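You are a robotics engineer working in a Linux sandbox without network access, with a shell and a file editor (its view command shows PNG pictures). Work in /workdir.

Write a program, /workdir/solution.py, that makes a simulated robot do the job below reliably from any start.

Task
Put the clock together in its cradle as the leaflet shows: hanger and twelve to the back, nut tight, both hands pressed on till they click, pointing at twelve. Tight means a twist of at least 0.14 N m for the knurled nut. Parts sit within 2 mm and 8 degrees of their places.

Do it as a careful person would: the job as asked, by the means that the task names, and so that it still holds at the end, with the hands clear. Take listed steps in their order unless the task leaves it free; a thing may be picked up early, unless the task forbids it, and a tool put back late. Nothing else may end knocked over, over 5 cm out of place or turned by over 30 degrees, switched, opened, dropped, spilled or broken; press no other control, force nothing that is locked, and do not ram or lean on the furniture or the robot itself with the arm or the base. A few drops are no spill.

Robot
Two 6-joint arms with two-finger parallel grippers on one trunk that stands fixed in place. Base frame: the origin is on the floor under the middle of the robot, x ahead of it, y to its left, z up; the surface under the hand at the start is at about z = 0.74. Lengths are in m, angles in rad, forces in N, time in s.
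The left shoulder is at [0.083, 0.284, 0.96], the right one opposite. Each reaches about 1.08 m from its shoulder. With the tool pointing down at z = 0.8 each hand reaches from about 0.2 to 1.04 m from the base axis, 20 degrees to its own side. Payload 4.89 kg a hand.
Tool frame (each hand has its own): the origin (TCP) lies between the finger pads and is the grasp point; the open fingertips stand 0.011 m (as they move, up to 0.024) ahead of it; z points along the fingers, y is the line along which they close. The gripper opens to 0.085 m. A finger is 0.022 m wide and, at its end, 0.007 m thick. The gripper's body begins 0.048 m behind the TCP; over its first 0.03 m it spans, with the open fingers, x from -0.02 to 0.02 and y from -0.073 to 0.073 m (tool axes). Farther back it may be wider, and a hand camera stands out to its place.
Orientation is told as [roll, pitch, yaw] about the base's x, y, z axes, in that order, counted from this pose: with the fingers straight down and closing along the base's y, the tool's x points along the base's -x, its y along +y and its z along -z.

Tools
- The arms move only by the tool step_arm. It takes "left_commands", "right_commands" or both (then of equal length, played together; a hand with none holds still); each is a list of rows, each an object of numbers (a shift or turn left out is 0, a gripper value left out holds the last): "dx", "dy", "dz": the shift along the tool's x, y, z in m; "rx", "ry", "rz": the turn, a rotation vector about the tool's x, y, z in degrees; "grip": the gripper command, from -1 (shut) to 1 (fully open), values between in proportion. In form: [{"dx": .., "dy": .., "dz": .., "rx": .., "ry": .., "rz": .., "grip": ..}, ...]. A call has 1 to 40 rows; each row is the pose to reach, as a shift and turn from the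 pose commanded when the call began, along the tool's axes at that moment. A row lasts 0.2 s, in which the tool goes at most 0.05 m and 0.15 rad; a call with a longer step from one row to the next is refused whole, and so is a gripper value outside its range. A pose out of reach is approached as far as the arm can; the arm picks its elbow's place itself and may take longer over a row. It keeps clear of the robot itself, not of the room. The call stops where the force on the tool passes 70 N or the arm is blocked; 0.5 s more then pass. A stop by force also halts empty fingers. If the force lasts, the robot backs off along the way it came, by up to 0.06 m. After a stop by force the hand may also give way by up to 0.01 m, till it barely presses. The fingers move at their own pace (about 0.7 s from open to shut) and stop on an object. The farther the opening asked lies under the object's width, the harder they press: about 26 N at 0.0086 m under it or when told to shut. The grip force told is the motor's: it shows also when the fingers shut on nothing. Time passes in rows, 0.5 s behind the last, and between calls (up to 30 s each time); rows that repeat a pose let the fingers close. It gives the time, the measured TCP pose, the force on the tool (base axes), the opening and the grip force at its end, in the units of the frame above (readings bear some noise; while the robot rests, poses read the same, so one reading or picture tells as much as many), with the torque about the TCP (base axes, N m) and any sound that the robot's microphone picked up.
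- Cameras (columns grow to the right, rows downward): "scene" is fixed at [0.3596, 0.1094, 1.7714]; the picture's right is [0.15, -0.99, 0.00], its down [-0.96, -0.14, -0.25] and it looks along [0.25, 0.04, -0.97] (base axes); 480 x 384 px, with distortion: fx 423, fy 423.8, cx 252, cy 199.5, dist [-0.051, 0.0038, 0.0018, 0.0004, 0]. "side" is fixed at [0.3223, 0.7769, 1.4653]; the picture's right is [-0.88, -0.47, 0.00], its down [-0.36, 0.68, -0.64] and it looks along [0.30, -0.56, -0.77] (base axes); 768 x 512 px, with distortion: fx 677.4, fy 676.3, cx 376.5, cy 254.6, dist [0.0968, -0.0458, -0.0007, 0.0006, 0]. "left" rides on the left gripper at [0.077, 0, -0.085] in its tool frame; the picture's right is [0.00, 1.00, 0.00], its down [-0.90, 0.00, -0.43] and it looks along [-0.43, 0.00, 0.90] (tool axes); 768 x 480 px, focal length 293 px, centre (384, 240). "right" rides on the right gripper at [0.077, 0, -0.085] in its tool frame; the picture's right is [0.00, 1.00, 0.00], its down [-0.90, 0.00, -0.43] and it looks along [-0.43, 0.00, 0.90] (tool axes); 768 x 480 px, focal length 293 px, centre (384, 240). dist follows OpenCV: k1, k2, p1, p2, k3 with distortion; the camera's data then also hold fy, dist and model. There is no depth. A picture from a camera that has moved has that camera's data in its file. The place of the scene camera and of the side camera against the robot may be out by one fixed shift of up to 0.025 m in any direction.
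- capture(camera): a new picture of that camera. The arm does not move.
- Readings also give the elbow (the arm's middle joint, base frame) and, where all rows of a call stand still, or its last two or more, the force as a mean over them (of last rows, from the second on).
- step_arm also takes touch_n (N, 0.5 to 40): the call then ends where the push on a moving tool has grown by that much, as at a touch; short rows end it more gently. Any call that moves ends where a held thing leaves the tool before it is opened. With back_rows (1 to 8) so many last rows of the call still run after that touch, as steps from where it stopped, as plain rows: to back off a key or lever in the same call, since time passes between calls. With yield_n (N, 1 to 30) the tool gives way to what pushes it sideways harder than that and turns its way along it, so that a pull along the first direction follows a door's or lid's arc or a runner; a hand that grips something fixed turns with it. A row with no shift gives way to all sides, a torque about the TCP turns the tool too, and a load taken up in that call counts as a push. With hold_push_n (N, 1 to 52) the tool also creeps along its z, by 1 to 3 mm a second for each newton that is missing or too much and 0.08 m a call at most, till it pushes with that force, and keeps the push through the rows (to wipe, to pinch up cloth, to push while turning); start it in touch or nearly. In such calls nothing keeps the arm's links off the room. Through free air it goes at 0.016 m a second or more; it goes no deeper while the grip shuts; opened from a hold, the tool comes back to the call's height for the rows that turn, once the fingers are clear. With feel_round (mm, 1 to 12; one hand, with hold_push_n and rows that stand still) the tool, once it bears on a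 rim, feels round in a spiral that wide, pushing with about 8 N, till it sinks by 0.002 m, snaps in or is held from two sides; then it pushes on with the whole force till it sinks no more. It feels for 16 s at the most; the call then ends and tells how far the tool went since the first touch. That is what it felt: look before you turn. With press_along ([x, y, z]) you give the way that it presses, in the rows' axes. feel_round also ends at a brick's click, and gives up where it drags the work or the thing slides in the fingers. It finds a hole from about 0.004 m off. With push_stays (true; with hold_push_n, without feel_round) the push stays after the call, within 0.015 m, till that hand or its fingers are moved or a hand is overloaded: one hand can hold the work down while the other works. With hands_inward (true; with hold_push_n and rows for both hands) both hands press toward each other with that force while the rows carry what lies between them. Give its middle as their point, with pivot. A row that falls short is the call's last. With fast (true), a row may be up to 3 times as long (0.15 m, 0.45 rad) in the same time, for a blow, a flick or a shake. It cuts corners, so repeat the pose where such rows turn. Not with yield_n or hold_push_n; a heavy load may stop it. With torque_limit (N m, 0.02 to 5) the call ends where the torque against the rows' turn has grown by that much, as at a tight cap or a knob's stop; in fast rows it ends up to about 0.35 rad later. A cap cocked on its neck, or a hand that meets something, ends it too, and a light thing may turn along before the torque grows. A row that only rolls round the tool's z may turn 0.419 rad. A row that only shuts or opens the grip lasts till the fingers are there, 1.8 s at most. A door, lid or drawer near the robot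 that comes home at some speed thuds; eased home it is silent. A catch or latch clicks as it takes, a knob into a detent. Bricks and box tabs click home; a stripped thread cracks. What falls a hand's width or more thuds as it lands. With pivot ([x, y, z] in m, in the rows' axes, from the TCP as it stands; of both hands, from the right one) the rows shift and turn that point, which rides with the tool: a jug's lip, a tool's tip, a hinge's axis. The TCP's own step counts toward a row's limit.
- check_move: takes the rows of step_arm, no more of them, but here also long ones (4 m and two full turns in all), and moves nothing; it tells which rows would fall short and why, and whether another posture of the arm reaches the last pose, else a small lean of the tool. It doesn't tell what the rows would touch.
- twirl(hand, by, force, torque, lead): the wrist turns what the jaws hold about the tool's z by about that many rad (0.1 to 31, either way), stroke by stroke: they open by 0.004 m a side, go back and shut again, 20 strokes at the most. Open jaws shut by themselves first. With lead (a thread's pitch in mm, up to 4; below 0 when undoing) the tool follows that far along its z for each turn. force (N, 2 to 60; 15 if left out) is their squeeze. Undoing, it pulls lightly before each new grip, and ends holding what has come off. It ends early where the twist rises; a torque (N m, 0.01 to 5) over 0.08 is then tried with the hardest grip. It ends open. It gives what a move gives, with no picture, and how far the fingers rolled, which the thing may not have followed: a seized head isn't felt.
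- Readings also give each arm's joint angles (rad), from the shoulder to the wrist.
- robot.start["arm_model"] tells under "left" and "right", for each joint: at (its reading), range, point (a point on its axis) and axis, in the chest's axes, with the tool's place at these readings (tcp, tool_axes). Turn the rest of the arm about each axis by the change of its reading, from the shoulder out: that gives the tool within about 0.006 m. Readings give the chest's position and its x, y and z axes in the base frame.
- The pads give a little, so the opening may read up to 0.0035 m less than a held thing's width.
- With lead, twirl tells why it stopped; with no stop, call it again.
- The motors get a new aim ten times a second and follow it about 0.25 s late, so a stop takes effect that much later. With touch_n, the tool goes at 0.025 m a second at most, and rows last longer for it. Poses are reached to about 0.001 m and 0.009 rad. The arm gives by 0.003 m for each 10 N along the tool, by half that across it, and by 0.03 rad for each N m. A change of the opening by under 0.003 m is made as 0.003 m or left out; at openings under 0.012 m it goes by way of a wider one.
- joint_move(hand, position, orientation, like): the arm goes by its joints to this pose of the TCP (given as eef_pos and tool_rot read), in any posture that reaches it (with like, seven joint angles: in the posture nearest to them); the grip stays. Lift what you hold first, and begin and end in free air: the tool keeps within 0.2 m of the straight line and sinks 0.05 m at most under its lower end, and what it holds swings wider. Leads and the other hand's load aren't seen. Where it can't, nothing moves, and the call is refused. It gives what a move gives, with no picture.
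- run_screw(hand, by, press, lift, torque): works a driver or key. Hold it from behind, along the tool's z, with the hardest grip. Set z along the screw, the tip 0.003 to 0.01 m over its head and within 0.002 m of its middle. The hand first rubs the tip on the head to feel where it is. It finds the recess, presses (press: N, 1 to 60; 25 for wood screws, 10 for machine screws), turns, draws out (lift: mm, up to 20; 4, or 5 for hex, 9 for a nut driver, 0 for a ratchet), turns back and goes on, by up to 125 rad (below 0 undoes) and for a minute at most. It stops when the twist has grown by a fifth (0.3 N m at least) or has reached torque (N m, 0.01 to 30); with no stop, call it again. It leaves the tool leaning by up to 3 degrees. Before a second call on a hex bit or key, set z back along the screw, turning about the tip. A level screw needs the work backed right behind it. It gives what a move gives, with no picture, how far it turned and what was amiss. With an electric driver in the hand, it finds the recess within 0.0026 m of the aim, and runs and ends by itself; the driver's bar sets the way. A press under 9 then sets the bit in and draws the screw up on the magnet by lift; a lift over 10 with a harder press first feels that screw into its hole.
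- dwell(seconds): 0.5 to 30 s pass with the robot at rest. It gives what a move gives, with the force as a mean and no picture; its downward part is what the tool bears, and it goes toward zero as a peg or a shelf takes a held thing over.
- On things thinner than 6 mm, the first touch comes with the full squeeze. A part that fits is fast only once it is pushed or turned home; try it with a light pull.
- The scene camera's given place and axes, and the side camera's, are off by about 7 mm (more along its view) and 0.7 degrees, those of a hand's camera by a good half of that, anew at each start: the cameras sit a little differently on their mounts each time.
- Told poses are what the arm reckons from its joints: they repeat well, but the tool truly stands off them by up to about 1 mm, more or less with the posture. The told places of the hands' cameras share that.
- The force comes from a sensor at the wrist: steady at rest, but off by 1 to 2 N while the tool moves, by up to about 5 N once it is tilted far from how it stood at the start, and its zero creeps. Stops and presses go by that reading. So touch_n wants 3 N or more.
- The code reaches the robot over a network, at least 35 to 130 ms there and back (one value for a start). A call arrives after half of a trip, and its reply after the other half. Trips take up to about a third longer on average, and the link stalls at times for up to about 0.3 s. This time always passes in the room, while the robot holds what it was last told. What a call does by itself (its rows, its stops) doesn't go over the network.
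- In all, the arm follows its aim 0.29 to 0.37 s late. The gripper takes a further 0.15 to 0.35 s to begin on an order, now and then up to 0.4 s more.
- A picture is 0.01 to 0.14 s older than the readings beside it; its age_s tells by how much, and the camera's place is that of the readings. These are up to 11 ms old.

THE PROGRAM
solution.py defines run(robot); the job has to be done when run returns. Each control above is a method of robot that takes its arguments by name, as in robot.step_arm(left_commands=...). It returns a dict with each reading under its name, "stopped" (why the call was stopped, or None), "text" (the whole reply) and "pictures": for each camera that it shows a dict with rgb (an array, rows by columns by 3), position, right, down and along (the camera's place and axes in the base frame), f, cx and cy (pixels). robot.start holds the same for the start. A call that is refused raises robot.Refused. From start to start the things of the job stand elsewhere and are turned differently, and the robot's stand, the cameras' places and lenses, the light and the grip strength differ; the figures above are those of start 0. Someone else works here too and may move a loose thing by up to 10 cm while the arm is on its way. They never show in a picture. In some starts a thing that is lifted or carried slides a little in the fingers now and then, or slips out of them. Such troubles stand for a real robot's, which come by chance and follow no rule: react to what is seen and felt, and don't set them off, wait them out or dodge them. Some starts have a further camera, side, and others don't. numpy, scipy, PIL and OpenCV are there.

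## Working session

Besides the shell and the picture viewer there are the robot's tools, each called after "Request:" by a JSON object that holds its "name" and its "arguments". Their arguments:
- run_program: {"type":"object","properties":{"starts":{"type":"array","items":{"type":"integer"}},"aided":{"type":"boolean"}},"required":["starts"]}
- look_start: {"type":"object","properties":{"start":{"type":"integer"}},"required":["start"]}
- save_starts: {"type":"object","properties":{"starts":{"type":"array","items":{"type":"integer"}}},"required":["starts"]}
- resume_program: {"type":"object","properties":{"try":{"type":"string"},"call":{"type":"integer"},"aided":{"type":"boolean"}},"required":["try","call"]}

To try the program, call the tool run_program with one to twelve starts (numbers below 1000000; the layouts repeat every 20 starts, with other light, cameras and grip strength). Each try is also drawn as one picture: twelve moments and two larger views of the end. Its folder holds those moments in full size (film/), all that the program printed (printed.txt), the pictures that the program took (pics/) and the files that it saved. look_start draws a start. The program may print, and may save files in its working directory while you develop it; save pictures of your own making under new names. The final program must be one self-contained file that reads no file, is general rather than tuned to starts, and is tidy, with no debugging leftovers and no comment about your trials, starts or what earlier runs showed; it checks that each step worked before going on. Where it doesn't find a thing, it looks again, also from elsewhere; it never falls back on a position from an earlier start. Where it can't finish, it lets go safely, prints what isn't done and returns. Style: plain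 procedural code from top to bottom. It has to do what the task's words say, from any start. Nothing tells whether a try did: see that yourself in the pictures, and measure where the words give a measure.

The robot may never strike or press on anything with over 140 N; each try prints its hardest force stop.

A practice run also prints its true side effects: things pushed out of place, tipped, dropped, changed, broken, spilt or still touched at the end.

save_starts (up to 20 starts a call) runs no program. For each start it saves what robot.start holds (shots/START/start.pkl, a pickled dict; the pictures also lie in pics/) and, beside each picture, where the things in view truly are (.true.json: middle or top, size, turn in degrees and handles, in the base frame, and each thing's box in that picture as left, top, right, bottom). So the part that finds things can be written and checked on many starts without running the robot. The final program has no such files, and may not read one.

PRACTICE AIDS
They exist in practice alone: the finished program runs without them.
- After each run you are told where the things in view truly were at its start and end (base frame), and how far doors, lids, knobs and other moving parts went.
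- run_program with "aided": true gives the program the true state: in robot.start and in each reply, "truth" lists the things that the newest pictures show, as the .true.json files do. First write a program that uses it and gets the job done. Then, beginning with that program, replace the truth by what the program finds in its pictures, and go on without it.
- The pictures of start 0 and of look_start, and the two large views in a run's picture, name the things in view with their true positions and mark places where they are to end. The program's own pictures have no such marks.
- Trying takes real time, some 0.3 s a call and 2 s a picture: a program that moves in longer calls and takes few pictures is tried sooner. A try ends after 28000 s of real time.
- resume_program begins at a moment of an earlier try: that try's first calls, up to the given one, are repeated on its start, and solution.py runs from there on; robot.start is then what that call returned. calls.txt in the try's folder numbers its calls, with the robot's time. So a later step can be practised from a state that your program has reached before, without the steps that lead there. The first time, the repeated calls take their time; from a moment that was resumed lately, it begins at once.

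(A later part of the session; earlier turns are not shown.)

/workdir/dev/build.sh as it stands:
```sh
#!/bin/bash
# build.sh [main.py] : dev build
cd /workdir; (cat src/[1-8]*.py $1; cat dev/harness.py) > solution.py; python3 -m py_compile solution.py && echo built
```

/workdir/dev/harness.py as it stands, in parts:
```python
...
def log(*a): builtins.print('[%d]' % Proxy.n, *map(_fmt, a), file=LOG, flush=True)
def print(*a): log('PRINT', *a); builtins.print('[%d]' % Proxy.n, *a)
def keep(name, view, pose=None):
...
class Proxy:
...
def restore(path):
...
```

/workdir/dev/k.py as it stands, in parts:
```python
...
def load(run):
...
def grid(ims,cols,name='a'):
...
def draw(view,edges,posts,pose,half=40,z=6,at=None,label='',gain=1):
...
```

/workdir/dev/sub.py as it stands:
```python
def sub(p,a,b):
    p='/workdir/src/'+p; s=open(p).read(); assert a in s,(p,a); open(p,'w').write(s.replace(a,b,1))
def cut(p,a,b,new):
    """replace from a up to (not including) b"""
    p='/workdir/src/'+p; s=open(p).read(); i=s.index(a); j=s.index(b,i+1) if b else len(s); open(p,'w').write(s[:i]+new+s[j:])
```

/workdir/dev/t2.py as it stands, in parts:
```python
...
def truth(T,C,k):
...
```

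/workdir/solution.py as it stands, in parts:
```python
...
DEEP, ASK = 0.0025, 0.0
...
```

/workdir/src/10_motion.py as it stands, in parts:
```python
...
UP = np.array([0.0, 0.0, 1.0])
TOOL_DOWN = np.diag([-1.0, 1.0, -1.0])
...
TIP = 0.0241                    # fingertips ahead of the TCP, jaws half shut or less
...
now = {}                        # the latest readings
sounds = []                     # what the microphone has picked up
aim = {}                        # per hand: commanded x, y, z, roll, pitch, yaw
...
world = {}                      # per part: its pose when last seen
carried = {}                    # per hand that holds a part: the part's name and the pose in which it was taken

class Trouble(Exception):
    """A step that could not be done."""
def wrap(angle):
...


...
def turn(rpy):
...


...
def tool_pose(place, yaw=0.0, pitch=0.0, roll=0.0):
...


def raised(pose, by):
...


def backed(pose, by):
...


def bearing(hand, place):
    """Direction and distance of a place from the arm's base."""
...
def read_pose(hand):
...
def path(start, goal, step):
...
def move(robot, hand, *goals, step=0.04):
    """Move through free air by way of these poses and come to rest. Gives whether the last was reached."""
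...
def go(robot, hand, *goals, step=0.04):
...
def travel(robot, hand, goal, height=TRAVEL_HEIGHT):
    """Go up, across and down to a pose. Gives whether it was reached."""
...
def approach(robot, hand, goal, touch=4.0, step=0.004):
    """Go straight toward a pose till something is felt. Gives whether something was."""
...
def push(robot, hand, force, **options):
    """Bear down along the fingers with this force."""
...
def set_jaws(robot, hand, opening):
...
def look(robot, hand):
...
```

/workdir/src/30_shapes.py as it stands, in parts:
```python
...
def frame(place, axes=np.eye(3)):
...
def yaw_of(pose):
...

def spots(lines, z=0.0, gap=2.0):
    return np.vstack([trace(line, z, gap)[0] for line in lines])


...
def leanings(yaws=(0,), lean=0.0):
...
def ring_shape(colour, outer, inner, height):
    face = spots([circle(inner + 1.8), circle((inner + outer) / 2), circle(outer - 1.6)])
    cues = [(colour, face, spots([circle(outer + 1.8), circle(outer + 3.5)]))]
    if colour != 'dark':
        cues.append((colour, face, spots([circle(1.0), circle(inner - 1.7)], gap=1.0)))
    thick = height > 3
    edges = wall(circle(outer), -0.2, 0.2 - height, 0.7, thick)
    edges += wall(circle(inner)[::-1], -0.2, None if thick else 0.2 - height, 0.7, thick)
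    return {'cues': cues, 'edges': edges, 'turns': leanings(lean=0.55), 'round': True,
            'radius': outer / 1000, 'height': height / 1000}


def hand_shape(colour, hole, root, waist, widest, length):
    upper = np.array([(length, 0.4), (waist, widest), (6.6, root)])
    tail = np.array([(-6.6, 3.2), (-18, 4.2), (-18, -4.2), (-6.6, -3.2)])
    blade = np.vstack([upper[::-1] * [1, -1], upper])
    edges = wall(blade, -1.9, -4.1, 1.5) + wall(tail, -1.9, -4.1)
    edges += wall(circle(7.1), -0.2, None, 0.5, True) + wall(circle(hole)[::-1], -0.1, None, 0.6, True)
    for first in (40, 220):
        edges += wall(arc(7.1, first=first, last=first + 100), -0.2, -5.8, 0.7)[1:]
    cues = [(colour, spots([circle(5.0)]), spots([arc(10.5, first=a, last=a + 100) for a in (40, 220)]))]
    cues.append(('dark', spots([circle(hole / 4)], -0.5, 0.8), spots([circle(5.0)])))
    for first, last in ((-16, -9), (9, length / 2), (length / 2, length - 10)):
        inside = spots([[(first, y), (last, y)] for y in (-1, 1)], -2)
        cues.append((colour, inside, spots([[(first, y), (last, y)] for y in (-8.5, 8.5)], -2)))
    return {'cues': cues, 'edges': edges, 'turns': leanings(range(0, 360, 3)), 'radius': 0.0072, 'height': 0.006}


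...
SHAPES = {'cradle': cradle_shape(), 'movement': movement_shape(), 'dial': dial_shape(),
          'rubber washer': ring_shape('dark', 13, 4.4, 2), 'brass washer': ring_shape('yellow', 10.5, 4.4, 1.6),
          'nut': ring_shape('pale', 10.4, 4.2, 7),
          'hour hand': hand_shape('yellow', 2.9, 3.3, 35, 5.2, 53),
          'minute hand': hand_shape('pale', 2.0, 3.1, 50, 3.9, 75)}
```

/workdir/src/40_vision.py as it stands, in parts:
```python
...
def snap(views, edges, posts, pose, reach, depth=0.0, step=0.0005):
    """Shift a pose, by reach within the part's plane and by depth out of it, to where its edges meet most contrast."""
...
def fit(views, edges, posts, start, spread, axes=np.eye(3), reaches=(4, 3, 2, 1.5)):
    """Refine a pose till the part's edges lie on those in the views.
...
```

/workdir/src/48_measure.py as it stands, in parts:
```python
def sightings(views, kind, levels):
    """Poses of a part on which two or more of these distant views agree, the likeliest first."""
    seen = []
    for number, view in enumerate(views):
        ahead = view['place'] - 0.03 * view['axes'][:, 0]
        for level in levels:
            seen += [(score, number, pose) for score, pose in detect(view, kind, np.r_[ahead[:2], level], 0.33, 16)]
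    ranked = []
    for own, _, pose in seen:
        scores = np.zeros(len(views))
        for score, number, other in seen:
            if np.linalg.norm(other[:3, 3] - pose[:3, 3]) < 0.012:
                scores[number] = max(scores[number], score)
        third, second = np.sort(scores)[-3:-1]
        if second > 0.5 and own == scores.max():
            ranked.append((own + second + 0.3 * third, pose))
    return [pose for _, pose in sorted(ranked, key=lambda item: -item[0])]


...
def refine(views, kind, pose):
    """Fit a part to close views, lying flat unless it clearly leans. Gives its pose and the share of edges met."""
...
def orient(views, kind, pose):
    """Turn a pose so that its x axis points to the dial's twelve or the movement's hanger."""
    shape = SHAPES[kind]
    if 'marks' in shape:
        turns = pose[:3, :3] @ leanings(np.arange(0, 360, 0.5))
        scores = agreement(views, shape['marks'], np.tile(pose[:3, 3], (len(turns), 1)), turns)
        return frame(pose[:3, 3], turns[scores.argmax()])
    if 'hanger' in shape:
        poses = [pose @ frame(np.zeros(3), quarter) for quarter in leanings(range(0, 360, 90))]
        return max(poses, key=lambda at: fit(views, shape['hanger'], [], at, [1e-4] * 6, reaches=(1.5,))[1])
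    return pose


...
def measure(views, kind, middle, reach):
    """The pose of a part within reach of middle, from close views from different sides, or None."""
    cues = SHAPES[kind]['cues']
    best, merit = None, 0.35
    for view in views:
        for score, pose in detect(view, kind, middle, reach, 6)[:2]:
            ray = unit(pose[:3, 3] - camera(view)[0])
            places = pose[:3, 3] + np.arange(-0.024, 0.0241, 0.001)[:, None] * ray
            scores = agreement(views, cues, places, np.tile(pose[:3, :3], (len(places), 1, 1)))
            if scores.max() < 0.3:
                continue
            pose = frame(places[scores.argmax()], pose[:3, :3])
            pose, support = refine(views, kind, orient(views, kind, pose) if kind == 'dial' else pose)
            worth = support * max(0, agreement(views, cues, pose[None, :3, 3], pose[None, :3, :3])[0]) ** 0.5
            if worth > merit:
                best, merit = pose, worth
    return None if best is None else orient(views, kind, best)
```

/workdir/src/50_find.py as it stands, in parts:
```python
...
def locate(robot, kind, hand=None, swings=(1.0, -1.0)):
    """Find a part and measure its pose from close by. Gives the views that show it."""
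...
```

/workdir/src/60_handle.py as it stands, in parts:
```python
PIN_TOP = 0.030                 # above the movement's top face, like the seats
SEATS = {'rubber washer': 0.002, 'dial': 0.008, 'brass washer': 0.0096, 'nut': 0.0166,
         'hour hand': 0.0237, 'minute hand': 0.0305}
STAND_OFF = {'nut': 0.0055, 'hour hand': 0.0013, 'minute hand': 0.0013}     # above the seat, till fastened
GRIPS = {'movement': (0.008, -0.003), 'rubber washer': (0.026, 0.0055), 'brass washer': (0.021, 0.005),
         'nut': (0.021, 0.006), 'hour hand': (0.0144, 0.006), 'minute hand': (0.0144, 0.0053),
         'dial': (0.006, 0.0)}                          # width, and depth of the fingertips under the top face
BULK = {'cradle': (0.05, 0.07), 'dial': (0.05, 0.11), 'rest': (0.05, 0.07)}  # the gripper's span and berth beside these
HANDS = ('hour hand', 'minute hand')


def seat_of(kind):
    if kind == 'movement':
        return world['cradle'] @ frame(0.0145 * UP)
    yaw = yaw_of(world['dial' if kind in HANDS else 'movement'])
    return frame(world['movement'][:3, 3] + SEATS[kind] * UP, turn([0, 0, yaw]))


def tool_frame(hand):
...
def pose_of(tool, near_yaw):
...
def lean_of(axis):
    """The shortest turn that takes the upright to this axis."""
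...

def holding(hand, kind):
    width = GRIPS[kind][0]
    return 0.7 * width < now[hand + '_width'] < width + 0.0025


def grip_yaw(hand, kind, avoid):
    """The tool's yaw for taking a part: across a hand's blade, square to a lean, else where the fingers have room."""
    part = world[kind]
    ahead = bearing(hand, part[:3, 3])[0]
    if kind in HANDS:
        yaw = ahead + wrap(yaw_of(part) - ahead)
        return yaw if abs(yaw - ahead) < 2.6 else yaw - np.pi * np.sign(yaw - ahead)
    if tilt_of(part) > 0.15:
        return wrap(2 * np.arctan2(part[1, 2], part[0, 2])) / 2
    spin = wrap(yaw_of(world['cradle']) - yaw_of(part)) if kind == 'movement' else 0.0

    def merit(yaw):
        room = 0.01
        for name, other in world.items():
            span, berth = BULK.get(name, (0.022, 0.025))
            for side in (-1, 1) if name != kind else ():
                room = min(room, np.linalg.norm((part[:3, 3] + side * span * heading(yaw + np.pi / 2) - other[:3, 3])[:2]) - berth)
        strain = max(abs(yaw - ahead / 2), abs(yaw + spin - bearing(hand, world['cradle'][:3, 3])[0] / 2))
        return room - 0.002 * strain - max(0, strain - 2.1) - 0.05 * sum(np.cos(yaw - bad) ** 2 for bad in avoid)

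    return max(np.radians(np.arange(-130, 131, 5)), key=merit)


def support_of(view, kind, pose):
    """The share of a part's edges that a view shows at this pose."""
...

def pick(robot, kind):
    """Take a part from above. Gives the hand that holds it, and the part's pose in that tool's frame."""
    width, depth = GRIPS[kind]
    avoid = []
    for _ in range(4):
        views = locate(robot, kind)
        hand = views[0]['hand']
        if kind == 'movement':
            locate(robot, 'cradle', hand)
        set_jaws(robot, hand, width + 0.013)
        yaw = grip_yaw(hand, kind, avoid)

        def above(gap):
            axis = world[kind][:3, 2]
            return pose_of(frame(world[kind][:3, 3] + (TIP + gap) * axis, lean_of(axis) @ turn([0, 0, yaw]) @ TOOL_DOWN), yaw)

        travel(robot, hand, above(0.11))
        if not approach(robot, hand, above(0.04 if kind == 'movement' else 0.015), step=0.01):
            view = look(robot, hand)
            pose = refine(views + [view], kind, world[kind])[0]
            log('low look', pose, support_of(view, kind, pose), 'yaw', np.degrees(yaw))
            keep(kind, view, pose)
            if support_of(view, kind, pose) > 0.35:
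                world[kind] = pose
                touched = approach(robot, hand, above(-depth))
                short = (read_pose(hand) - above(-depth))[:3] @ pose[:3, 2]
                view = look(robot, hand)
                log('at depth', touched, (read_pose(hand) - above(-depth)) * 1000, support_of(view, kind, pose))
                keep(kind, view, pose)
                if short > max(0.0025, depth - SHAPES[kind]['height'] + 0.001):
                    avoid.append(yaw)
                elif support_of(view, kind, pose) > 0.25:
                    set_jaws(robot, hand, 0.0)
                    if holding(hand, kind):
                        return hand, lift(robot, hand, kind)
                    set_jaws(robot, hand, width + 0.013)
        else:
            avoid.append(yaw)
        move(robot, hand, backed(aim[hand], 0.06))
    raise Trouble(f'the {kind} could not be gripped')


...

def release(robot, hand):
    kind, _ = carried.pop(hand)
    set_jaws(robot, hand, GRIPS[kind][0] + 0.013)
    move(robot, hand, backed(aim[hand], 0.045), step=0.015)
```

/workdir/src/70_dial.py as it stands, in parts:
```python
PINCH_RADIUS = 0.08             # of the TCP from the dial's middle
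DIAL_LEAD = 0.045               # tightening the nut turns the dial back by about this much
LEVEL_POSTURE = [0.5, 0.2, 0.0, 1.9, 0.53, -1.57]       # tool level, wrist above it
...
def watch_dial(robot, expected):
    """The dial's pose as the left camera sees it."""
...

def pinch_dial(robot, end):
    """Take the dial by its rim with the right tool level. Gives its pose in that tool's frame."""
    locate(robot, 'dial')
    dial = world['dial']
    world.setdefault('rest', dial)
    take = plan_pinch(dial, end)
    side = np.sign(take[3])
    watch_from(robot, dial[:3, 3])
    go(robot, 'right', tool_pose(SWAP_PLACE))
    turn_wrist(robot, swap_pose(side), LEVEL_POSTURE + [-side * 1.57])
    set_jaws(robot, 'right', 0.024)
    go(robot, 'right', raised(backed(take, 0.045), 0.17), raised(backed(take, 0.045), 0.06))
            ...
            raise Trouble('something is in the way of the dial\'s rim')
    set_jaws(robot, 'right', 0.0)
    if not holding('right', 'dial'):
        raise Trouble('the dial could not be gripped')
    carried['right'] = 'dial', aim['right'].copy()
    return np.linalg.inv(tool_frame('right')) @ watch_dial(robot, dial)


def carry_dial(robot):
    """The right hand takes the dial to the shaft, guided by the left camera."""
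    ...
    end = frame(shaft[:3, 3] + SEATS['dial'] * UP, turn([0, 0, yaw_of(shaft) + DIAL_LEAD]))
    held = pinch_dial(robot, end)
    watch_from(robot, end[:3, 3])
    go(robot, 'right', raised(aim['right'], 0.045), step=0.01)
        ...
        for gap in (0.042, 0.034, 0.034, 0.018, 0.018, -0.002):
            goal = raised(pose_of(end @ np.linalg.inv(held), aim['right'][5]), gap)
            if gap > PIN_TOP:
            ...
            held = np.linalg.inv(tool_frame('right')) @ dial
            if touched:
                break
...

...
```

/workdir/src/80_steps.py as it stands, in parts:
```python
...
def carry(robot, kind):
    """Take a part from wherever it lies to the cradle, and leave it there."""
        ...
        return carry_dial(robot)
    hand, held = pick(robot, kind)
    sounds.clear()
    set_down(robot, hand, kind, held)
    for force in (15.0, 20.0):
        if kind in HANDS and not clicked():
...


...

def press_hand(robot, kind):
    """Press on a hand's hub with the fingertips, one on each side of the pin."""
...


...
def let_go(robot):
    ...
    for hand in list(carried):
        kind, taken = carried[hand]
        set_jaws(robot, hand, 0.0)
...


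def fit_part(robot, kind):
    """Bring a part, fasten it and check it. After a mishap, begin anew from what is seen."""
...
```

```bash
cd /workdir && PYTHONPATH=dev python3 - <<'E'
from sub import *
sub('10_motion.py',"carried = {}                    # per hand that holds a part: the part's name and the pose in which it was taken",
 "carried = {}                    # per hand that holds a part: the part's name and its pose in the tool's frame")
sub('30_shapes.py',"return {'cues': cues, 'edges': edges, 'turns': leanings(range(0, 360, 3)), 'radius': 0.0072, 'height': 0.006}",
 "return {'cues': cues, 'marks': cues[2:], 'edges': edges, 'turns': leanings(range(0, 360, 3)), 'height': 0.006}")
sub('48_measure.py',"np.r_[ahead[:2], level], 0.33, 16)]","np.r_[ahead[:2], level], reach, 16)]")
sub('48_measure.py','''    """Poses of a part on which two or more of these distant views agree, the likeliest first."""
    seen = []
''','''    """Poses of a part in these distant views, the likeliest first. On a small part, two views have to agree."""
    seen, reach = [], 0.42 if kind == 'dial' else 0.33
''')
sub('48_measure.py',"if second > 0.5 and own == scores.max():","if (own if kind == 'dial' else second) > 0.5 and own == scores.max():")
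sub('48_measure.py',"points to the dial's twelve or the movement's hanger.","points to the dial's twelve, a hand's tip or the movement's hanger.")
sub('48_measure.py',"    return None if best is None else orient(views, kind, best)","    return orient(views, kind, best) if kind == 'movement' and best is not None else best")
sub('70_dial.py',"DIAL_LEAD = 0.045 ","DIAL_LEAD = 0.055 ")

cut('60_handle.py',"GRIPS = {","BULK =","""GRIPS = {'movement': (0.008, -0.003), 'rubber washer': (0.026, 0.007), 'brass washer': (0.021, 0.0065),
         'nut': (0.021, 0.006), 'hour hand': (0.0144, 0.006), 'minute hand': (0.0144, 0.0056),
         'dial': (0.006, 0.0)}                          # width, and depth of the fingertips under the top face
SOFT_GRIP = 0.023               # the opening that holds the rubber washer without squashing it
""")
cut('60_handle.py',"    yaw = yaw_of(world['dial' if","    return frame(world['movement']","""    yaw = yaw_of(world['movement'])
    if kind in HANDS:
        yaw += wrap(yaw_of(world['dial']) - yaw) / 2
""")
cut('60_handle.py',"def holding(","def grip_yaw",'''def holding(hand, kind):
    width = GRIPS[kind][0]
    return 0.7 * width < now[hand + '_width'] < width + 0.0025 and now[hand + '_grip_force'] > 1.5


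def shut_on(robot, hand, kind):
    set_jaws(robot, hand, SOFT_GRIP if kind == 'rubber washer' else 0.0)
    return holding(hand, kind)


''')
cut('60_handle.py',"def pick(","def release",'''def pick(robot, kind):
    """Take a part from above. Gives the hand that holds it."""
    avoid = []
    for _ in range(4):
        views = locate(robot, kind)
        hand = views[0]['hand']
        if kind == 'movement':
            locate(robot, 'cradle', hand)
        width, depth = GRIPS[kind]
        height = SHAPES[kind]['height']
        if world[kind][2, 3] > 0.79:
            depth = min(depth, height + 0.0005)
        set_jaws(robot, hand, width + 0.013)
        yaw = grip_yaw(hand, kind, avoid)

        def above(gap):
            axis = world[kind][:3, 2]
            axes = lean_of(axis) @ turn([0, 0, yaw]) @ TOOL_DOWN
            return pose_of(frame(world[kind][:3, 3] + (TIP + gap) * axis, axes), yaw)

        travel(robot, hand, above(0.11))
        if not approach(robot, hand, above(0.04 if kind == 'movement' else 0.015), step=0.01):
            view = look(robot, hand)
            pose = refine(views + [view], kind, world[kind])[0]
            log('low look', pose, support_of(view, kind, pose), 'yaw', np.degrees(yaw))
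            keep(kind, view, pose)
            if support_of(view, kind, pose) > 0.35:
                world[kind] = pose
                approach(robot, hand, above(-depth))
                short = (read_pose(hand) - above(-depth))[:3] @ pose[:3, 2]
                view = look(robot, hand)
                log('at depth', (read_pose(hand) - above(-depth)) * 1000, support_of(view, kind, pose))
                keep(kind, view, pose)
                if short > max(0.0025, depth - height + 0.001):
                    avoid.append(yaw)
                elif support_of(view, kind, pose) > 0.25:
                    if shut_on(robot, hand, kind):
                        carried[hand] = kind, np.linalg.inv(tool_frame(hand)) @ pose
                        go(robot, hand, raised(aim[hand], 0.025), step=0.01)
                        return hand
                    set_jaws(robot, hand, width + 0.013)
        else:
            avoid.append(yaw)
        move(robot, hand, backed(aim[hand], 0.06))
    raise Trouble(f'the {kind} could not be gripped')


def check_grip(robot, hand):
    """Look how the held part sits in the fingers. One that has slid has to be put down and taken anew."""
    kind, held = carried[hand]
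    if not holding(hand, kind):
        raise Trouble(f'the {kind} has slipped out')
    view, shape = look(robot, hand), SHAPES[kind]
    tool = frame(view['place'], view['axes'])
    edges, posts = shape['edges'] + shape.get('hanger', []), shape.get('posts', [])
    if kind == 'rubber washer':
        edges = narrowed(edges, held[1, :3], (view['opening'] + 0.0005) / GRIPS[kind][0])
    expected = orient([view], kind, tool @ held) if kind in HANDS else tool @ held
    for across, along, limit in ((0.008, 0.01, 0.004), (0.003, 0.0, 0.0016)):
        spread = [0.002, 0.001, 0.004 if along else 0.0003, 0.01, 0.03, 1e-5 if shape.get('round') else 0.1]
        pose = snap([view], edges, posts, expected, across, along, across / 8)
        pose, support = fit([view], edges, posts, pose, spread, tool[:3, :3])
        slide = np.linalg.norm(pose[:3, 3] - expected[:3, 3])
        log('in hand', kind, (np.linalg.inv(tool) @ pose)[:3, 3] * 1000, 'was', held[:3, 3] * 1000, pose, 'support', support)
        keep(kind + ' in hand', view, pose)
        if support > 0.5:
            carried[hand] = kind, np.linalg.inv(tool) @ pose
            if slide > limit:
                break
    if support <= 0.5 or slide > limit:
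        raise Trouble(f'the {kind} has slid in the fingers')


def pose_to_seat(hand):
    """The tool's pose that puts the held part on its seat. A slight tilt in the fingers is taken for none."""
    kind, held = carried[hand]
    seat = seat_of(kind)
    axes = TOOL_DOWN @ held[:3, :3]
    lean = lean_of(axes[:, 2])
    spin = np.eye(3) if SHAPES[kind].get('round') else lean.T @ axes
    axes = TOOL_DOWN @ (lean if axes[2, 2] < np.cos(0.07) else np.eye(3)) @ spin
    return pose_of(seat @ np.linalg.inv(frame(held[:3, 3], axes)), bearing(hand, seat[:3, 3])[0])


def bring_near(robot, hand):
    """Carry a part from the right toward the cradle low over the table, keeping in front of the leaflet."""
    x, y = world['cradle'][:2, 3] - [0.02, 0.19]
    if aim[hand][1] < y:
        height = max(aim[hand][2], 0.8)
        travel(robot, hand, np.r_[min(x, aim[hand][0]), y, height, aim[hand][3:]], height)


def set_down(robot, hand, kind):
    """Lower the held part into the cradle or down the shaft, as far as it goes without fastening."""
    shape = SHAPES[kind]
    hover = 0.03 if kind == 'movement' else PIN_TOP - SEATS[kind] + shape['height'] + 0.012
    slack = 0.0026 if shape.get('round') else 0.0015
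    for _ in range(3):
        check_grip(robot, hand)
        bring_near(robot, hand)
        over = raised(pose_to_seat(hand), hover)
        travel(robot, hand, over, over[2])
        check_grip(robot, hand)
        seated = pose_to_seat(hand)
        overhang = max(0.0, TIP - carried[hand][1][2, 3] - shape['height'])
        goal = raised(seated, STAND_OFF.get(kind, overhang))
        go(robot, hand, raised(seated, hover - 0.007), step=0.01)
        approach(robot, hand, raised(goal, -0.002))
        log('lowered', (read_pose(hand) - goal) * 1000)
        for aid in ({'yield_n': 1.0}, {'feel_round': 2.5}):
            if holding(hand, kind) and read_pose(hand)[2] > goal[2] + slack:
                push(robot, hand, 7.0, **aid)
                log('pushed', aid, (read_pose(hand) - goal) * 1000)
        if holding(hand, kind) and read_pose(hand)[2] < goal[2] + slack:
            return
        go(robot, hand, raised(aim[hand], seated[2] + hover - aim[hand][2]), step=0.01)
    raise Trouble(f'the {kind} does not go down to its seat')


''')
sub('30_shapes.py',"def spots(",'''def narrowed(edges, way, share):
    """Edges squeezed to this share of their width along a direction."""
    squeeze = np.eye(3) - (1 - share) * np.outer(way, way)
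    return [(points @ squeeze, normals, side) for points, normals, side in edges]


def spots(''')
# dial: carried holds the pose in the tool's frame
cut('70_dial.py',"    set_jaws(robot, 'right', 0.0)\n    if not holding","def carry_dial",'''    if not shut_on(robot, 'right', 'dial'):
        raise Trouble('the dial could not be gripped')
    carried['right'] = 'dial', np.linalg.inv(tool_frame('right')) @ dial
    world['dial'] = check_pinch(robot)


''')
sub('70_dial.py','''def pinch_dial(robot, end):
    """Take the dial by its rim with the right tool level. Gives its pose in that tool's frame."""''','''def check_pinch(robot):
    """Note how the dial sits in the right hand. Gives its pose."""
    if not holding('right', 'dial'):
        raise Trouble('the dial has slipped out')
    dial = watch_dial(robot, tool_frame('right') @ carried['right'][1])
    carried['right'] = 'dial', np.linalg.inv(tool_frame('right')) @ dial
    return dial


def pinch_dial(robot, end):
    """Take the dial by its rim with the right tool level."""''')
sub('70_dial.py',"    held = pinch_dial(robot, end)\n","    pinch_dial(robot, end)\n")
sub('70_dial.py',"np.linalg.inv(held), aim['right'][5])","np.linalg.inv(carried['right'][1]), aim['right'][5])")
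cut('70_dial.py',"            if not holding('right', 'dial'):\n                raise Trouble('the dial has slipped out')\n            dial","            if touched","            dial = check_pinch(robot)\n")
sub('80_steps.py',"""    hand, held = pick(robot, kind)
    sounds.clear()
    set_down(robot, hand, kind, held)
""","""    hand = pick(robot, kind)
    sounds.clear()
    set_down(robot, hand, kind)
""")
cut('80_steps.py',"        kind, taken = carried[hand]","            release(robot, hand)","""        kind, held = carried[hand]
        if shut_on(robot, hand, kind):
            back = pose_of(world[kind] @ np.linalg.inv(held), aim[hand][5])
            travel(robot, hand, raised(back, 0.045), 0.88)
            approach(robot, hand, raised(back, -0.002))
""")
E
grep -n "radius'" src/*.py | cut -c1-150; cat > dev/r1.py <<'E'
def show(robot, kind):
    look(robot, 'right'); t=Proxy.truth.get(kind); builtins.print(kind, t and (t['centre'],t['yaw'],t['tilt']), now['right_eef_pos'], now['right_width'], now['right_grip_force'])
def main(robot):
    restore('/workdir/runs/021_start5/cp_rubber_washer.pkl')
    fit_part(robot, 'rubber washer')
E
dev/build.sh dev/r1.py
```

```text
src/30_shapes.py:82:            'radius': outer / 1000, 'height': height / 1000}
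src/30_shapes.py:108:            'turns': leanings(range(0, 90, 5)), 'radius': 0.004, 'height': 0.016}
built
```

Request:
{"name": "resume_program", "arguments": {"try": "021_start5", "call": 100, "aided": true}}

```text
start 5: the program crashed; ended at 838 s after 365 calls; force stops 0; side effects: none; picture: runs/028_start5/film.png
truly, at the start (base frame, m): clock movement middle [0.643, -0.145, 0.763], turned -83.0 degrees; rubber washer middle [0.736, -0.243, 0.756], turned -111.0 degrees; poured clock face middle [0.683, 0.277, 0.818], turned -35.0 degrees; brass washer middle [0.717, -0.294, 0.756], turned -111.0 degrees; knurled nut middle [0.627, -0.447, 0.744], turned 2.0 degrees; hour hand middle [0.829, -0.305, 0.758], turned -111.0 degrees; minute hand middle [0.818, -0.365, 0.758], turned -111.0 degrees; dial rest middle [0.683, 0.277, 0.777], turned -63.0 degrees; clock parts board middle [0.78, -0.318, 0.747], turned -111.0 degrees
truly, at the end (base frame, m): clock movement middle [0.746, -0.03, 0.825], turned -91.0 degrees; rubber washer middle [0.735, -0.03, 0.833], turned -137.0 degrees; poured clock face middle [0.683, 0.277, 0.818], turned -35.0 degrees; brass washer middle [0.717, -0.294, 0.756], turned -111.0 degrees; knurled nut middle [0.627, -0.447, 0.744], turned 2.0 degrees; hour hand middle [0.829, -0.305, 0.758], turned -111.0 degrees; minute hand middle [0.818, -0.365, 0.758], turned -111.0 degrees; leaflet middle [1.009, 0.076, 0.873], turned -76.0 degrees; dial rest middle [0.683, 0.277, 0.777], turned -63.0 degrees; clock parts board middle [0.78, -0.318, 0.747], turned -111.0 degrees
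[128] The rubber washer does not sit right.
[192] With the rubber washer: the rubber washer was not found.
[282] With the rubber washer: the rubber washer was not found.
[402] With the rubber washer: the rubber washer was not found.
[463] With the rubber washer: the rubber washer was not found.
Traceback (most recent call last):
  File "solution.py", line 1324, in run
    try: main(Proxy(robot))
         ~~~~^^^^^^^^^^^^^^
  File "solution.py", line 1269, in main
    fit_part(robot, 'rubber washer')
    ~~~~~~~~^^^^^^^^^^^^^^^^^^^^^^^^
  File "solution.py", line 1237, in fit_part
    raise Trouble(f'the {kind} could not be fitted')
<run_path>.Trouble: the rubber washer could not be fitted
```

```bash
cd /workdir && d=$(ls -d runs/*|tail -1); cat $d/log.txt | cut -c1-200;  sed -n 7,16p $d/trace.txt | cut -c1-130
```

```text
[104] locate rubber washer [ 736.7 -242.9  757.4] yaw -3.8 tilt 0.0
[108] low look [ 736.7 -243.   757.2] yaw -3.8 tilt 0.0 0.941 yaw 10.000
[108]       truth rubber washer [ 736. -243.  756.] yaw -21.000 tilt 0 z [0.755, 0.757]
[110] at depth [ 0.1 -0.5 -0.2  2.  -0.  -3.5] 0.868
[110]       truth rubber washer [ 736. -243.  756.] yaw -21.000 tilt 0 z [0.755, 0.757]
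[113] in hand rubber washer [-1.8 -0.  18.5] was [-0.   0.5 16.9] [ 738.3 -243.   781.1] yaw -3.7 tilt 0.9 support 0.776
[113]       truth rubber washer in hand [ 736. -243.  782.] yaw -21.000 tilt 3 z [0.78, 0.784]
[113] in hand rubber washer [-0.6 -0.  16.9] was [-0.   0.5 16.9] [ 737.1 -243.2  782.7] yaw -3.7 tilt 0.6 support 0.748
[113]       truth rubber washer in hand [ 736. -243.  782.] yaw -21.000 tilt 3 z [0.78, 0.784]
[116] in hand rubber washer [-1.9 -0.3 18. ] was [-0.6 -0.  16.9] [736.3 -29.8 860.2] yaw -13.6 tilt 1.0 support 0.674
[116]       truth rubber washer in hand [734. -29. 861.] yaw -37.000 tilt 3 z [0.859, 0.863]
[116] in hand rubber washer [-1.1 -0.2 17. ] was [-0.6 -0.  16.9] [735.5 -29.7 861.2] yaw -13.6 tilt 1.6 support 0.660
[116]       truth rubber washer in hand [734. -29. 861.] yaw -37.000 tilt 3 z [0.859, 0.863]
[118] lowered [ 0.7  0.2  6.2  0.   0.  -4.4]
[119] pushed {'yield_n': 1.0} [ 0.5 -0.1  0.5  2.   2.  -4.4]
[128] rubber line -0.320
[128] PRINT The rubber washer does not sit right.
[135] rubber line -0.337
[139] locate rubber washer None
[156] miss right [ 1.8  1.2 -0.8 -1.   2.   2. ]
[160] locate rubber washer None
[164] locate rubber washer None
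[168] locate rubber washer None
[188] locate rubber washer None
[192] locate rubber washer None
[192] PRINT With the rubber washer: the rubber washer was not found.
[201] rubber line -0.306
[221] locate rubber washer [ 740.4 -243.3  743.7] yaw -4.4 tilt 31.2
[225] low look [ 739.7 -243.2  744. ] yaw -3.8 tilt 38.2 0.256 yaw -3.859
[225]       truth rubber washer [735. -30. 833.] yaw -47.000 tilt 35 z [0.823, 0.844]
[230] locate rubber washer None
[250] locate rubber washer None
[254] locate rubber washer None
[258] locate rubber washer None
[278] locate rubber washer None
[282] locate rubber washer None
[282] PRINT With the rubber washer: the rubber washer was not found.
[291] rubber line -0.291
[308] miss right [-0.4 -1.2  1.5 -5.  -2.  -3. ]
[312] locate rubber washer None
[316] locate rubber washer None
[320] locate rubber washer None
[337] miss right [-1.2 -1.2  0.6 -2.   2.  -5. ]
[341] locate rubber washer [ 740.4 -243.4  744.4] yaw 1.3 tilt 32.7
[343] miss right [ -6.5  -0.1  62.6  -2.  -49.9  78.7]
[345] low look [ 740.2 -243.4  744.5] yaw 1.9 tilt 33.9 0.118 yaw -3.191
[345]       truth rubber washer [735. -30. 833.] yaw -47.000 tilt 35 z [0.823, 0.844]
[350] locate rubber washer None
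[370] locate rubber washer None
[374] locate rubber washer None
[378] locate rubber washer None
[398] locate rubber washer None
[402] locate rubber washer None
[402] PRINT With the rubber washer: the rubber washer was not found.
[411] rubber line -0.308
[431] locate rubber washer None
[435] locate rubber washer None
[439] locate rubber washer None
[459] locate rubber washer None
[463] locate rubber washer None
[463] PRINT With the rubber washer: the rubber washer was not found.
[465] end, real 879.373
111 step_arm r t200 p[ 736.8 -243.5  774.1] r[0.1 0.  9.8] F[-0.3 -0.4 -0.4] w24.8 g3  | 
112 step_arm r t202 p[ 736.5 -243.3  799.6] r[0.1 0.  9.8] F[ 0.1 -0.3 -0.6] w24.8 g4  | 
114 step_arm r t204 p[ 715.3 -220.8  800.1] r[ 0.1 -0.1  9.8] F[-0.6 -0.6 -0.4] w24.8 g3  | 
115 step_arm r t207 p[734.4 -29.5 878.2] r[ 0.   0.  -0.1] F[-0.1 -0.3 -0.4] w24.8 g3  | 
117 step_arm r t208 p[733.2 -29.2 871.2] r[ 0.   0.  -0.1] F[-0.5 -0.1 -0.1] w24.8 g3  | 
118 step_arm r t211 p[735.  -29.2 848.2] r[ 0.   0.  -0.6] F[-0.8  0.5 -0.5] w24.8 g4 {'touch_n': 4.0} | stopped in row 8 (right h
119 step_arm r t213 p[734.8 -29.5 842.5] r[ 0.1  0.1 -0.6] F[-0.5  0.9  7.3] w24.4 g2 {'hold_push_n': 7.0, 'yield_n': 1.0} | 
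120 step_arm r t215 p[734.7 -29.5 842.5] r[ 0.1  0.1 -0.5] F[-0.5 -0.9 -0.4] w39.3 g0  | 
121 step_arm r t217 p[734.4 -30.  883.6] r[ 0.1  0.1 -0.5] F[-0.5 -0.5 -0.6] w39.3 g0  | 
122 step_arm r t218 p[734.3 -29.9 883.6] r[ 0.2  0.3 -0.5] F[-0.1 -0.6 -0.7] w50.2 g0  | 
```

```bash
cd /workdir && python3 - <<'E'
import sys; sys.path.insert(0,'dev')
from k import *
K,V=load('028')
ims=[]
for n,name,v,p in K:
    if name.endswith('in hand') and n in (113,116):
        ims.append(draw(v,SHAPES['rubber washer']['edges'],[],p,45,4,label=n,gain=1.6))
at=np.array([.735,-.03,.83])
for n in (124,126,128,137): ims.append(draw(V[n],[],[],np.eye(4),45,4,at,n,1.6))
grid(ims,4)
E
```

```text
(no output)
```

View /workdir/v/a.png

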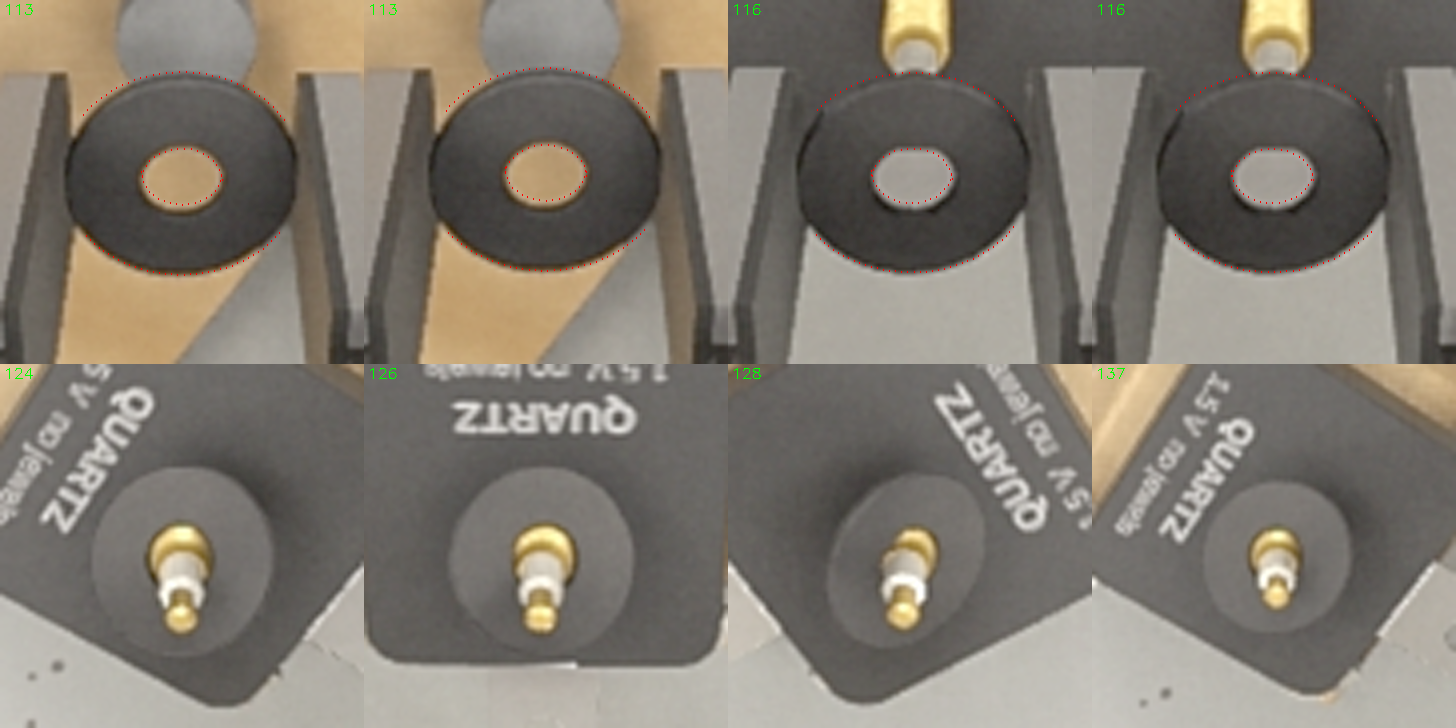

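```bash
cd /workdir && PYTHONPATH=dev python3 - <<'E'
from sub import *
sub('30_shapes.py',"'round': True,\n            'radius': outer / 1000, 'height': height / 1000}","'round': True, 'height': height / 1000}")
sub('30_shapes.py',"'radius': 0.004, ","")
sub('60_handle.py',"SOFT_GRIP = 0.023               # the opening that holds the rubber washer without squashing it","SOFT_GRIP = 0.021               # the opening that holds the rubber washer without crushing it")
sub('60_handle.py',"HANDS = ('hour hand', 'minute hand')","HANDS = ('hour hand', 'minute hand')\nWASHERS = ('rubber washer', 'brass washer')")
sub('80_steps.py',"def press_hand(",'''def tap_down(robot, kind):
    """Stroke down the bush with a fingertip on each side of it, for a washer that hangs there."""
    seat = seat_of(kind)
    set_jaws(robot, 'right', 0.012)
    for yaw in (0.8, -0.8):
        pose = tool_pose(seat[:3, 3] + (TIP + 0.001) * UP, yaw)
        travel(robot, 'right', raised(pose, 0.035))
        touched = approach(robot, 'right', pose, touch=8.0)
        log('tap', touched, (read_pose('right') - pose) * 1000)
        go(robot, 'right', raised(pose, 0.035), step=0.015)
        if not touched:
            return


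def press_hand(''')
E
cat > dev/r1.py <<'E'
ERR = np.array([0.0012, 0, 0]); ASK = 0.023
def show(robot, kind):
    look(robot, 'right'); t=Proxy.truth.get(kind); builtins.print(kind, t and (t['centre'],t['yaw'],t['tilt']), now['right_eef_pos'], now['right_width'], now['right_grip_force'])
def main(robot):
    global SOFT_GRIP
    SOFT_GRIP = ASK
    restore('/workdir/runs/021_start5/cp_rubber_washer.pkl')
    world['movement'][:3, 3] += ERR
    carry(robot, 'rubber washer')
    world['movement'][:3, 3] -= ERR
    show(robot, 'rubber washer')
    tap_down(robot, 'rubber washer')
    show(robot, 'rubber washer')
E
dev/build.sh dev/r1.py; cat > dev/last.sh <<'E'
#!/bin/bash
cd /workdir; d=$(ls -d runs/*|tail -1); grep -v "truth" $d/log.txt | grep -E "${1:-.}" | cut -c1-${2:-200}
E
chmod +x dev/last.sh
```

```text
built
```

Request:
{"name": "resume_program", "arguments": {"try": "021_start5", "call": 100, "aided": true}}

```text
start 5: the program ran to its end; ended at 223 s after 26 calls; force stops 0; side effects: none; picture: runs/029_start5/film.png
truly, at the start (base frame, m): clock movement middle [0.643, -0.145, 0.763], turned -83.0 degrees; rubber washer middle [0.736, -0.243, 0.756], turned -111.0 degrees; poured clock face middle [0.683, 0.277, 0.818], turned -35.0 degrees; brass washer middle [0.717, -0.294, 0.756], turned -111.0 degrees; knurled nut middle [0.627, -0.447, 0.744], turned 2.0 degrees; hour hand middle [0.829, -0.305, 0.758], turned -111.0 degrees; minute hand middle [0.818, -0.365, 0.758], turned -111.0 degrees; dial rest middle [0.683, 0.277, 0.777], turned -63.0 degrees; clock parts board middle [0.78, -0.318, 0.747], turned -111.0 degrees
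truly, at the end (base frame, m): clock movement middle [0.746, -0.03, 0.825], turned -90.0 degrees; rubber washer middle [0.735, -0.029, 0.819], turned -121.0 degrees; poured clock face middle [0.683, 0.277, 0.818], turned -35.0 degrees; brass washer middle [0.717, -0.294, 0.756], turned -111.0 degrees; knurled nut middle [0.627, -0.447, 0.744], turned 2.0 degrees; hour hand middle [0.829, -0.305, 0.758], turned -111.0 degrees; minute hand middle [0.818, -0.365, 0.758], turned -111.0 degrees; leaflet middle [1.009, 0.076, 0.873], turned -76.0 degrees; clock parts board middle [0.78, -0.318, 0.747], turned -111.0 degrees; dial rest middle [0.683, 0.277, 0.777], turned -63.0 degrees
rubber washer ([0.735, -0.029, 0.819], -121.0, 0) [0.7353, -0.029, 0.8871] 0.0393 0.0
rubber washer ([0.735, -0.029, 0.819], -121.0, 0) [0.735, -0.0293, 0.8797] 0.0125 0.1
```

```bash
cd /workdir && dev/last.sh "in hand|lowered|pushed|tap"; sed -i 's/^ERR = .*/ERR = np.array([-0.0012, 0, 0]); ASK = 0.021/' dev/r1.py; dev/build.sh dev/r1.py
```

```text
[113] in hand rubber washer [-1.8 -0.  18.1] was [-0.6  0.4 17.4] [ 737.9 -243.2  781.1] yaw -3.7 tilt 0.6 support 0.743
[113] in hand rubber washer [-1.3 -0.1 17.4] was [-0.6  0.4 17.4] [ 737.4 -243.3  781.8] yaw -3.7 tilt 0.4 support 0.734
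[116] in hand rubber washer [-2.9 -0.3 19.3] was [-1.3 -0.1 17.4] [738.  -29.5 859.4] yaw -13.9 tilt 0.8 support 0.650
[116] in hand rubber washer [-1.5 -0.2 17.5] was [-1.3 -0.1 17.4] [736.6 -29.4 861.2] yaw -13.9 tilt 1.5 support 0.623
[118] lowered [ 0.4  0.4  0.6 -2.   4.   1.6]
[124] tap False [-0.2  0.3  0.1  2.   0.  -2. ]
built
```

Request:
{"name": "resume_program", "arguments": {"try": "021_start5", "call": 100, "aided": true}}

```text
start 5: the program crashed; ended at 203 s after 13 calls; force stops 0; side effects: ck gasket is still touched; picture: runs/030_start5/film.png
truly, at the start (base frame, m): clock movement middle [0.643, -0.145, 0.763], turned -83.0 degrees; rubber washer middle [0.736, -0.243, 0.756], turned -111.0 degrees; poured clock face middle [0.683, 0.277, 0.818], turned -35.0 degrees; brass washer middle [0.717, -0.294, 0.756], turned -111.0 degrees; knurled nut middle [0.627, -0.447, 0.744], turned 2.0 degrees; hour hand middle [0.829, -0.305, 0.758], turned -111.0 degrees; minute hand middle [0.818, -0.365, 0.758], turned -111.0 degrees; dial rest middle [0.683, 0.277, 0.777], turned -63.0 degrees; clock parts board middle [0.78, -0.318, 0.747], turned -111.0 degrees
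truly, at the end (base frame, m): clock movement middle [0.746, -0.03, 0.825], turned -90.0 degrees; rubber washer middle [0.736, -0.242, 0.783], turned -118.0 degrees; poured clock face middle [0.683, 0.277, 0.818], turned -35.0 degrees; brass washer middle [0.717, -0.294, 0.756], turned -111.0 degrees; knurled nut middle [0.627, -0.447, 0.744], turned 2.0 degrees; hour hand middle [0.829, -0.305, 0.758], turned -111.0 degrees; minute hand middle [0.818, -0.365, 0.758], turned -111.0 degrees; clock parts board middle [0.78, -0.318, 0.747], turned -111.0 degrees; leaflet middle [1.009, 0.076, 0.873], turned -76.0 degrees
Traceback (most recent call last):
  File "solution.py", line 1346, in run
    try: main(Proxy(robot))
         ~~~~^^^^^^^^^^^^^^
  File "solution.py", line 1287, in main
    carry(robot, 'rubber washer')
    ~~~~~^^^^^^^^^^^^^^^^^^^^^^^^
  File "solution.py", line 1131, in carry
    set_down(robot, hand, kind)
    ~~~~~~~~^^^^^^^^^^^^^^^^^^^
  File "solution.py", line 939, in set_down
    check_grip(robot, hand)
    ~~~~~~~~~~^^^^^^^^^^^^^
  File "solution.py", line 911, in check_grip
    raise Trouble(f'the {kind} has slid in the fingers')
<run_path>.Trouble: the rubber washer has slid in the fingers
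```

```bash
cd /workdir && dev/last.sh "in hand|lowered|pushed|tap"; sed -n 7,14p $(ls -d runs/*|tail -1)/trace.txt | cut -c1-130
```

```text
[113] in hand rubber washer [ 2.6  0.2 11.2] was [-0.1 -0.3 17. ] [ 734.  -243.1  788.2] yaw -3.7 tilt 0.5 support 0.458
[113] in hand rubber washer [-1.6 -0.4 17. ] was [-0.1 -0.3 17. ] [ 738.1 -242.9  782.4] yaw -3.7 tilt 1.2 support 0.418
111 step_arm r t201 p[ 736.5 -242.7  774.4] r[ 0.  -0.1 10. ] F[ 0.1 -0.5 -0.3] w24.1 g7  | 
112 step_arm r t202 p[ 736.5 -242.8  799.4] r[ 0.  -0.1 10. ] F[-0.2 -0.5 -0.8] w23.8 g5  | 
```

```bash
cd /workdir && grep truth runs/030*/log.txt | tail -1; python3 - <<'E'
import sys; sys.path.insert(0,'dev')
from k import *
ims=[]
for run,ns in (('023',(110,113)),('029',(110,113)),('030',(110,113)),('022',(110,113))):
    K,V=load(run)
    p0=[p for n,name,v,p in K if n==110 and p is not None][0]
    v0=V[110]; held=np.linalg.inv(frame(v0['place'],v0['axes']))@p0
    for n in ns:
        v=V[n]; p=frame(v['place'],v['axes'])@held
        ims.append(draw(v,SHAPES['rubber washer']['edges'],[],p,38,5,label='%s %d %.1f'%(run,n,v['opening']*1000),gain=1.6))
grid(ims[0::2]+ims[1::2],4)
E
```

```text
[113]       truth rubber washer in hand [ 736. -242.  783.] yaw -28.000 tilt 14 z [0.777, 0.788]
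```

View /workdir/v/a.png

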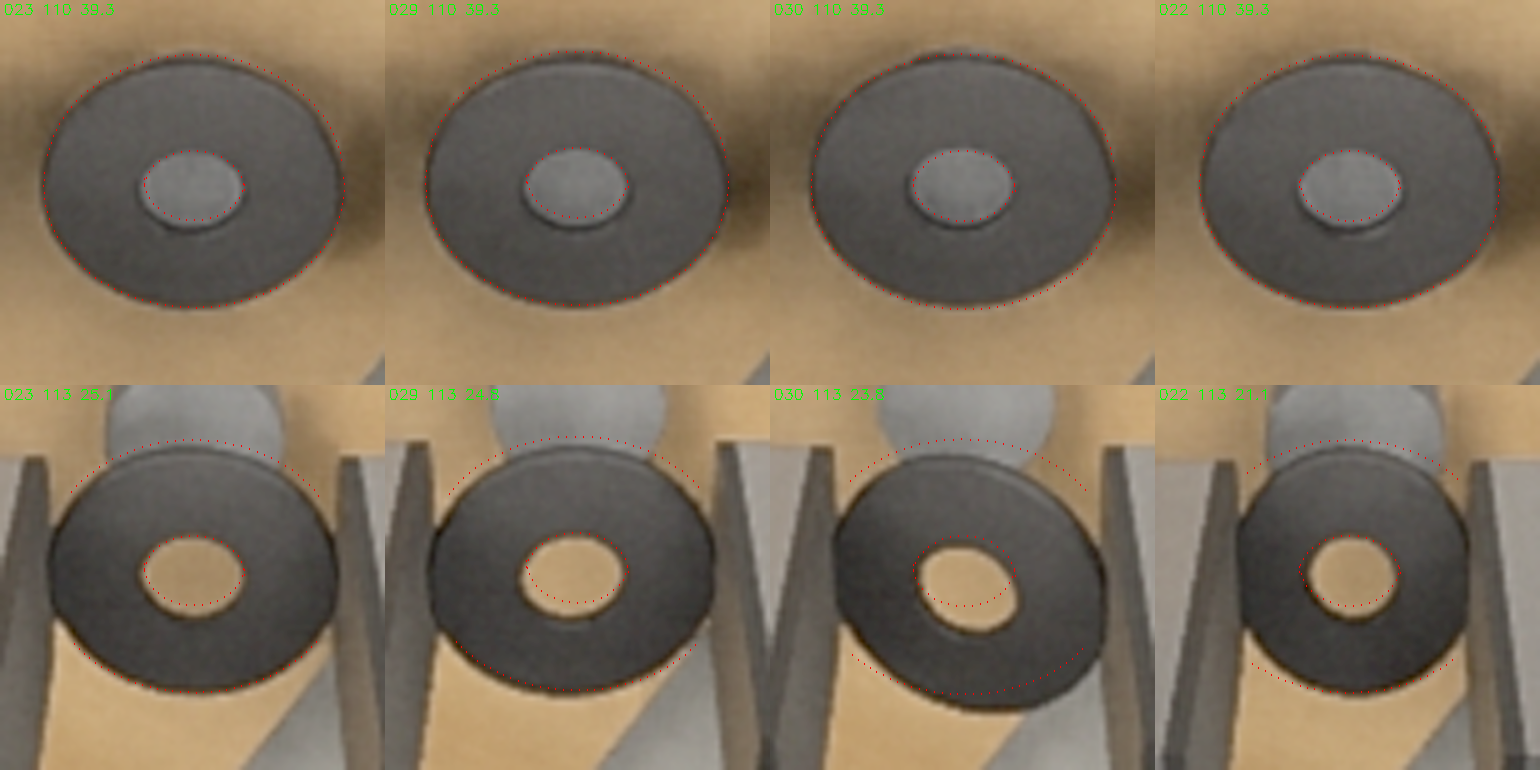

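```bash
cd /workdir && cat > dev/r1.py <<'E'
def show(robot, kind, *a):
    look(robot, 'right'); t=Proxy.truth.get(kind); builtins.print(*a, t and (t['centre'],t['yaw'],t['tilt']), now['right_eef_pos'], now['right_width'], now['right_grip_force'])
    return t
def main(robot):
    global SOFT_GRIP
    SOFT_GRIP = 0.024
    kind = 'rubber washer'
    restore('/workdir/runs/021_start5/cp_rubber_washer.pkl')
    pick(robot, kind); held = carried['right'][1].copy(); held[1, 3] = 0
    for err in [(0, 0), (1.0, 0), (-1.0, 0), (0, 1.0), (1.5, 0), (-1.5, 0), (0, -1.5), (1.2, 1.2)]:
        carried['right'] = kind, held
        seated = pose_to_seat('right'); seated[:2] += np.array(err) / 1000
        travel(robot, 'right', raised(seated, 0.042), seated[2] + 0.042)
        show(robot, kind, 'over', err)
        touched = approach(robot, 'right', raised(seated, 0.0175))
        release(robot, 'right')
        t = show(robot, kind, '   after', touched)
        if t['centre'][2] > 0.82:
            tap_down(robot, kind); show(robot, kind, '   tapped')
        set_jaws(robot, 'right', 0.039)
        pose = tool_pose(seat_of(kind)[:3, 3] + (TIP - 0.003) * UP)
        travel(robot, 'right', raised(pose, 0.02), 0.87)
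        approach(robot, 'right', pose, touch=3.0)
        ok = shut_on(robot, 'right', kind)
        held = np.linalg.inv(tool_frame('right')) @ seat_of(kind); held[1, 3] = 0
        go(robot, 'right', raised(aim['right'], 0.045), step=0.01)
        builtins.print('   regrip', ok, held[:3, 3] * 1000, now['right_width'], now['right_grip_force'])
E
dev/build.sh dev/r1.py
```

```text
built
```

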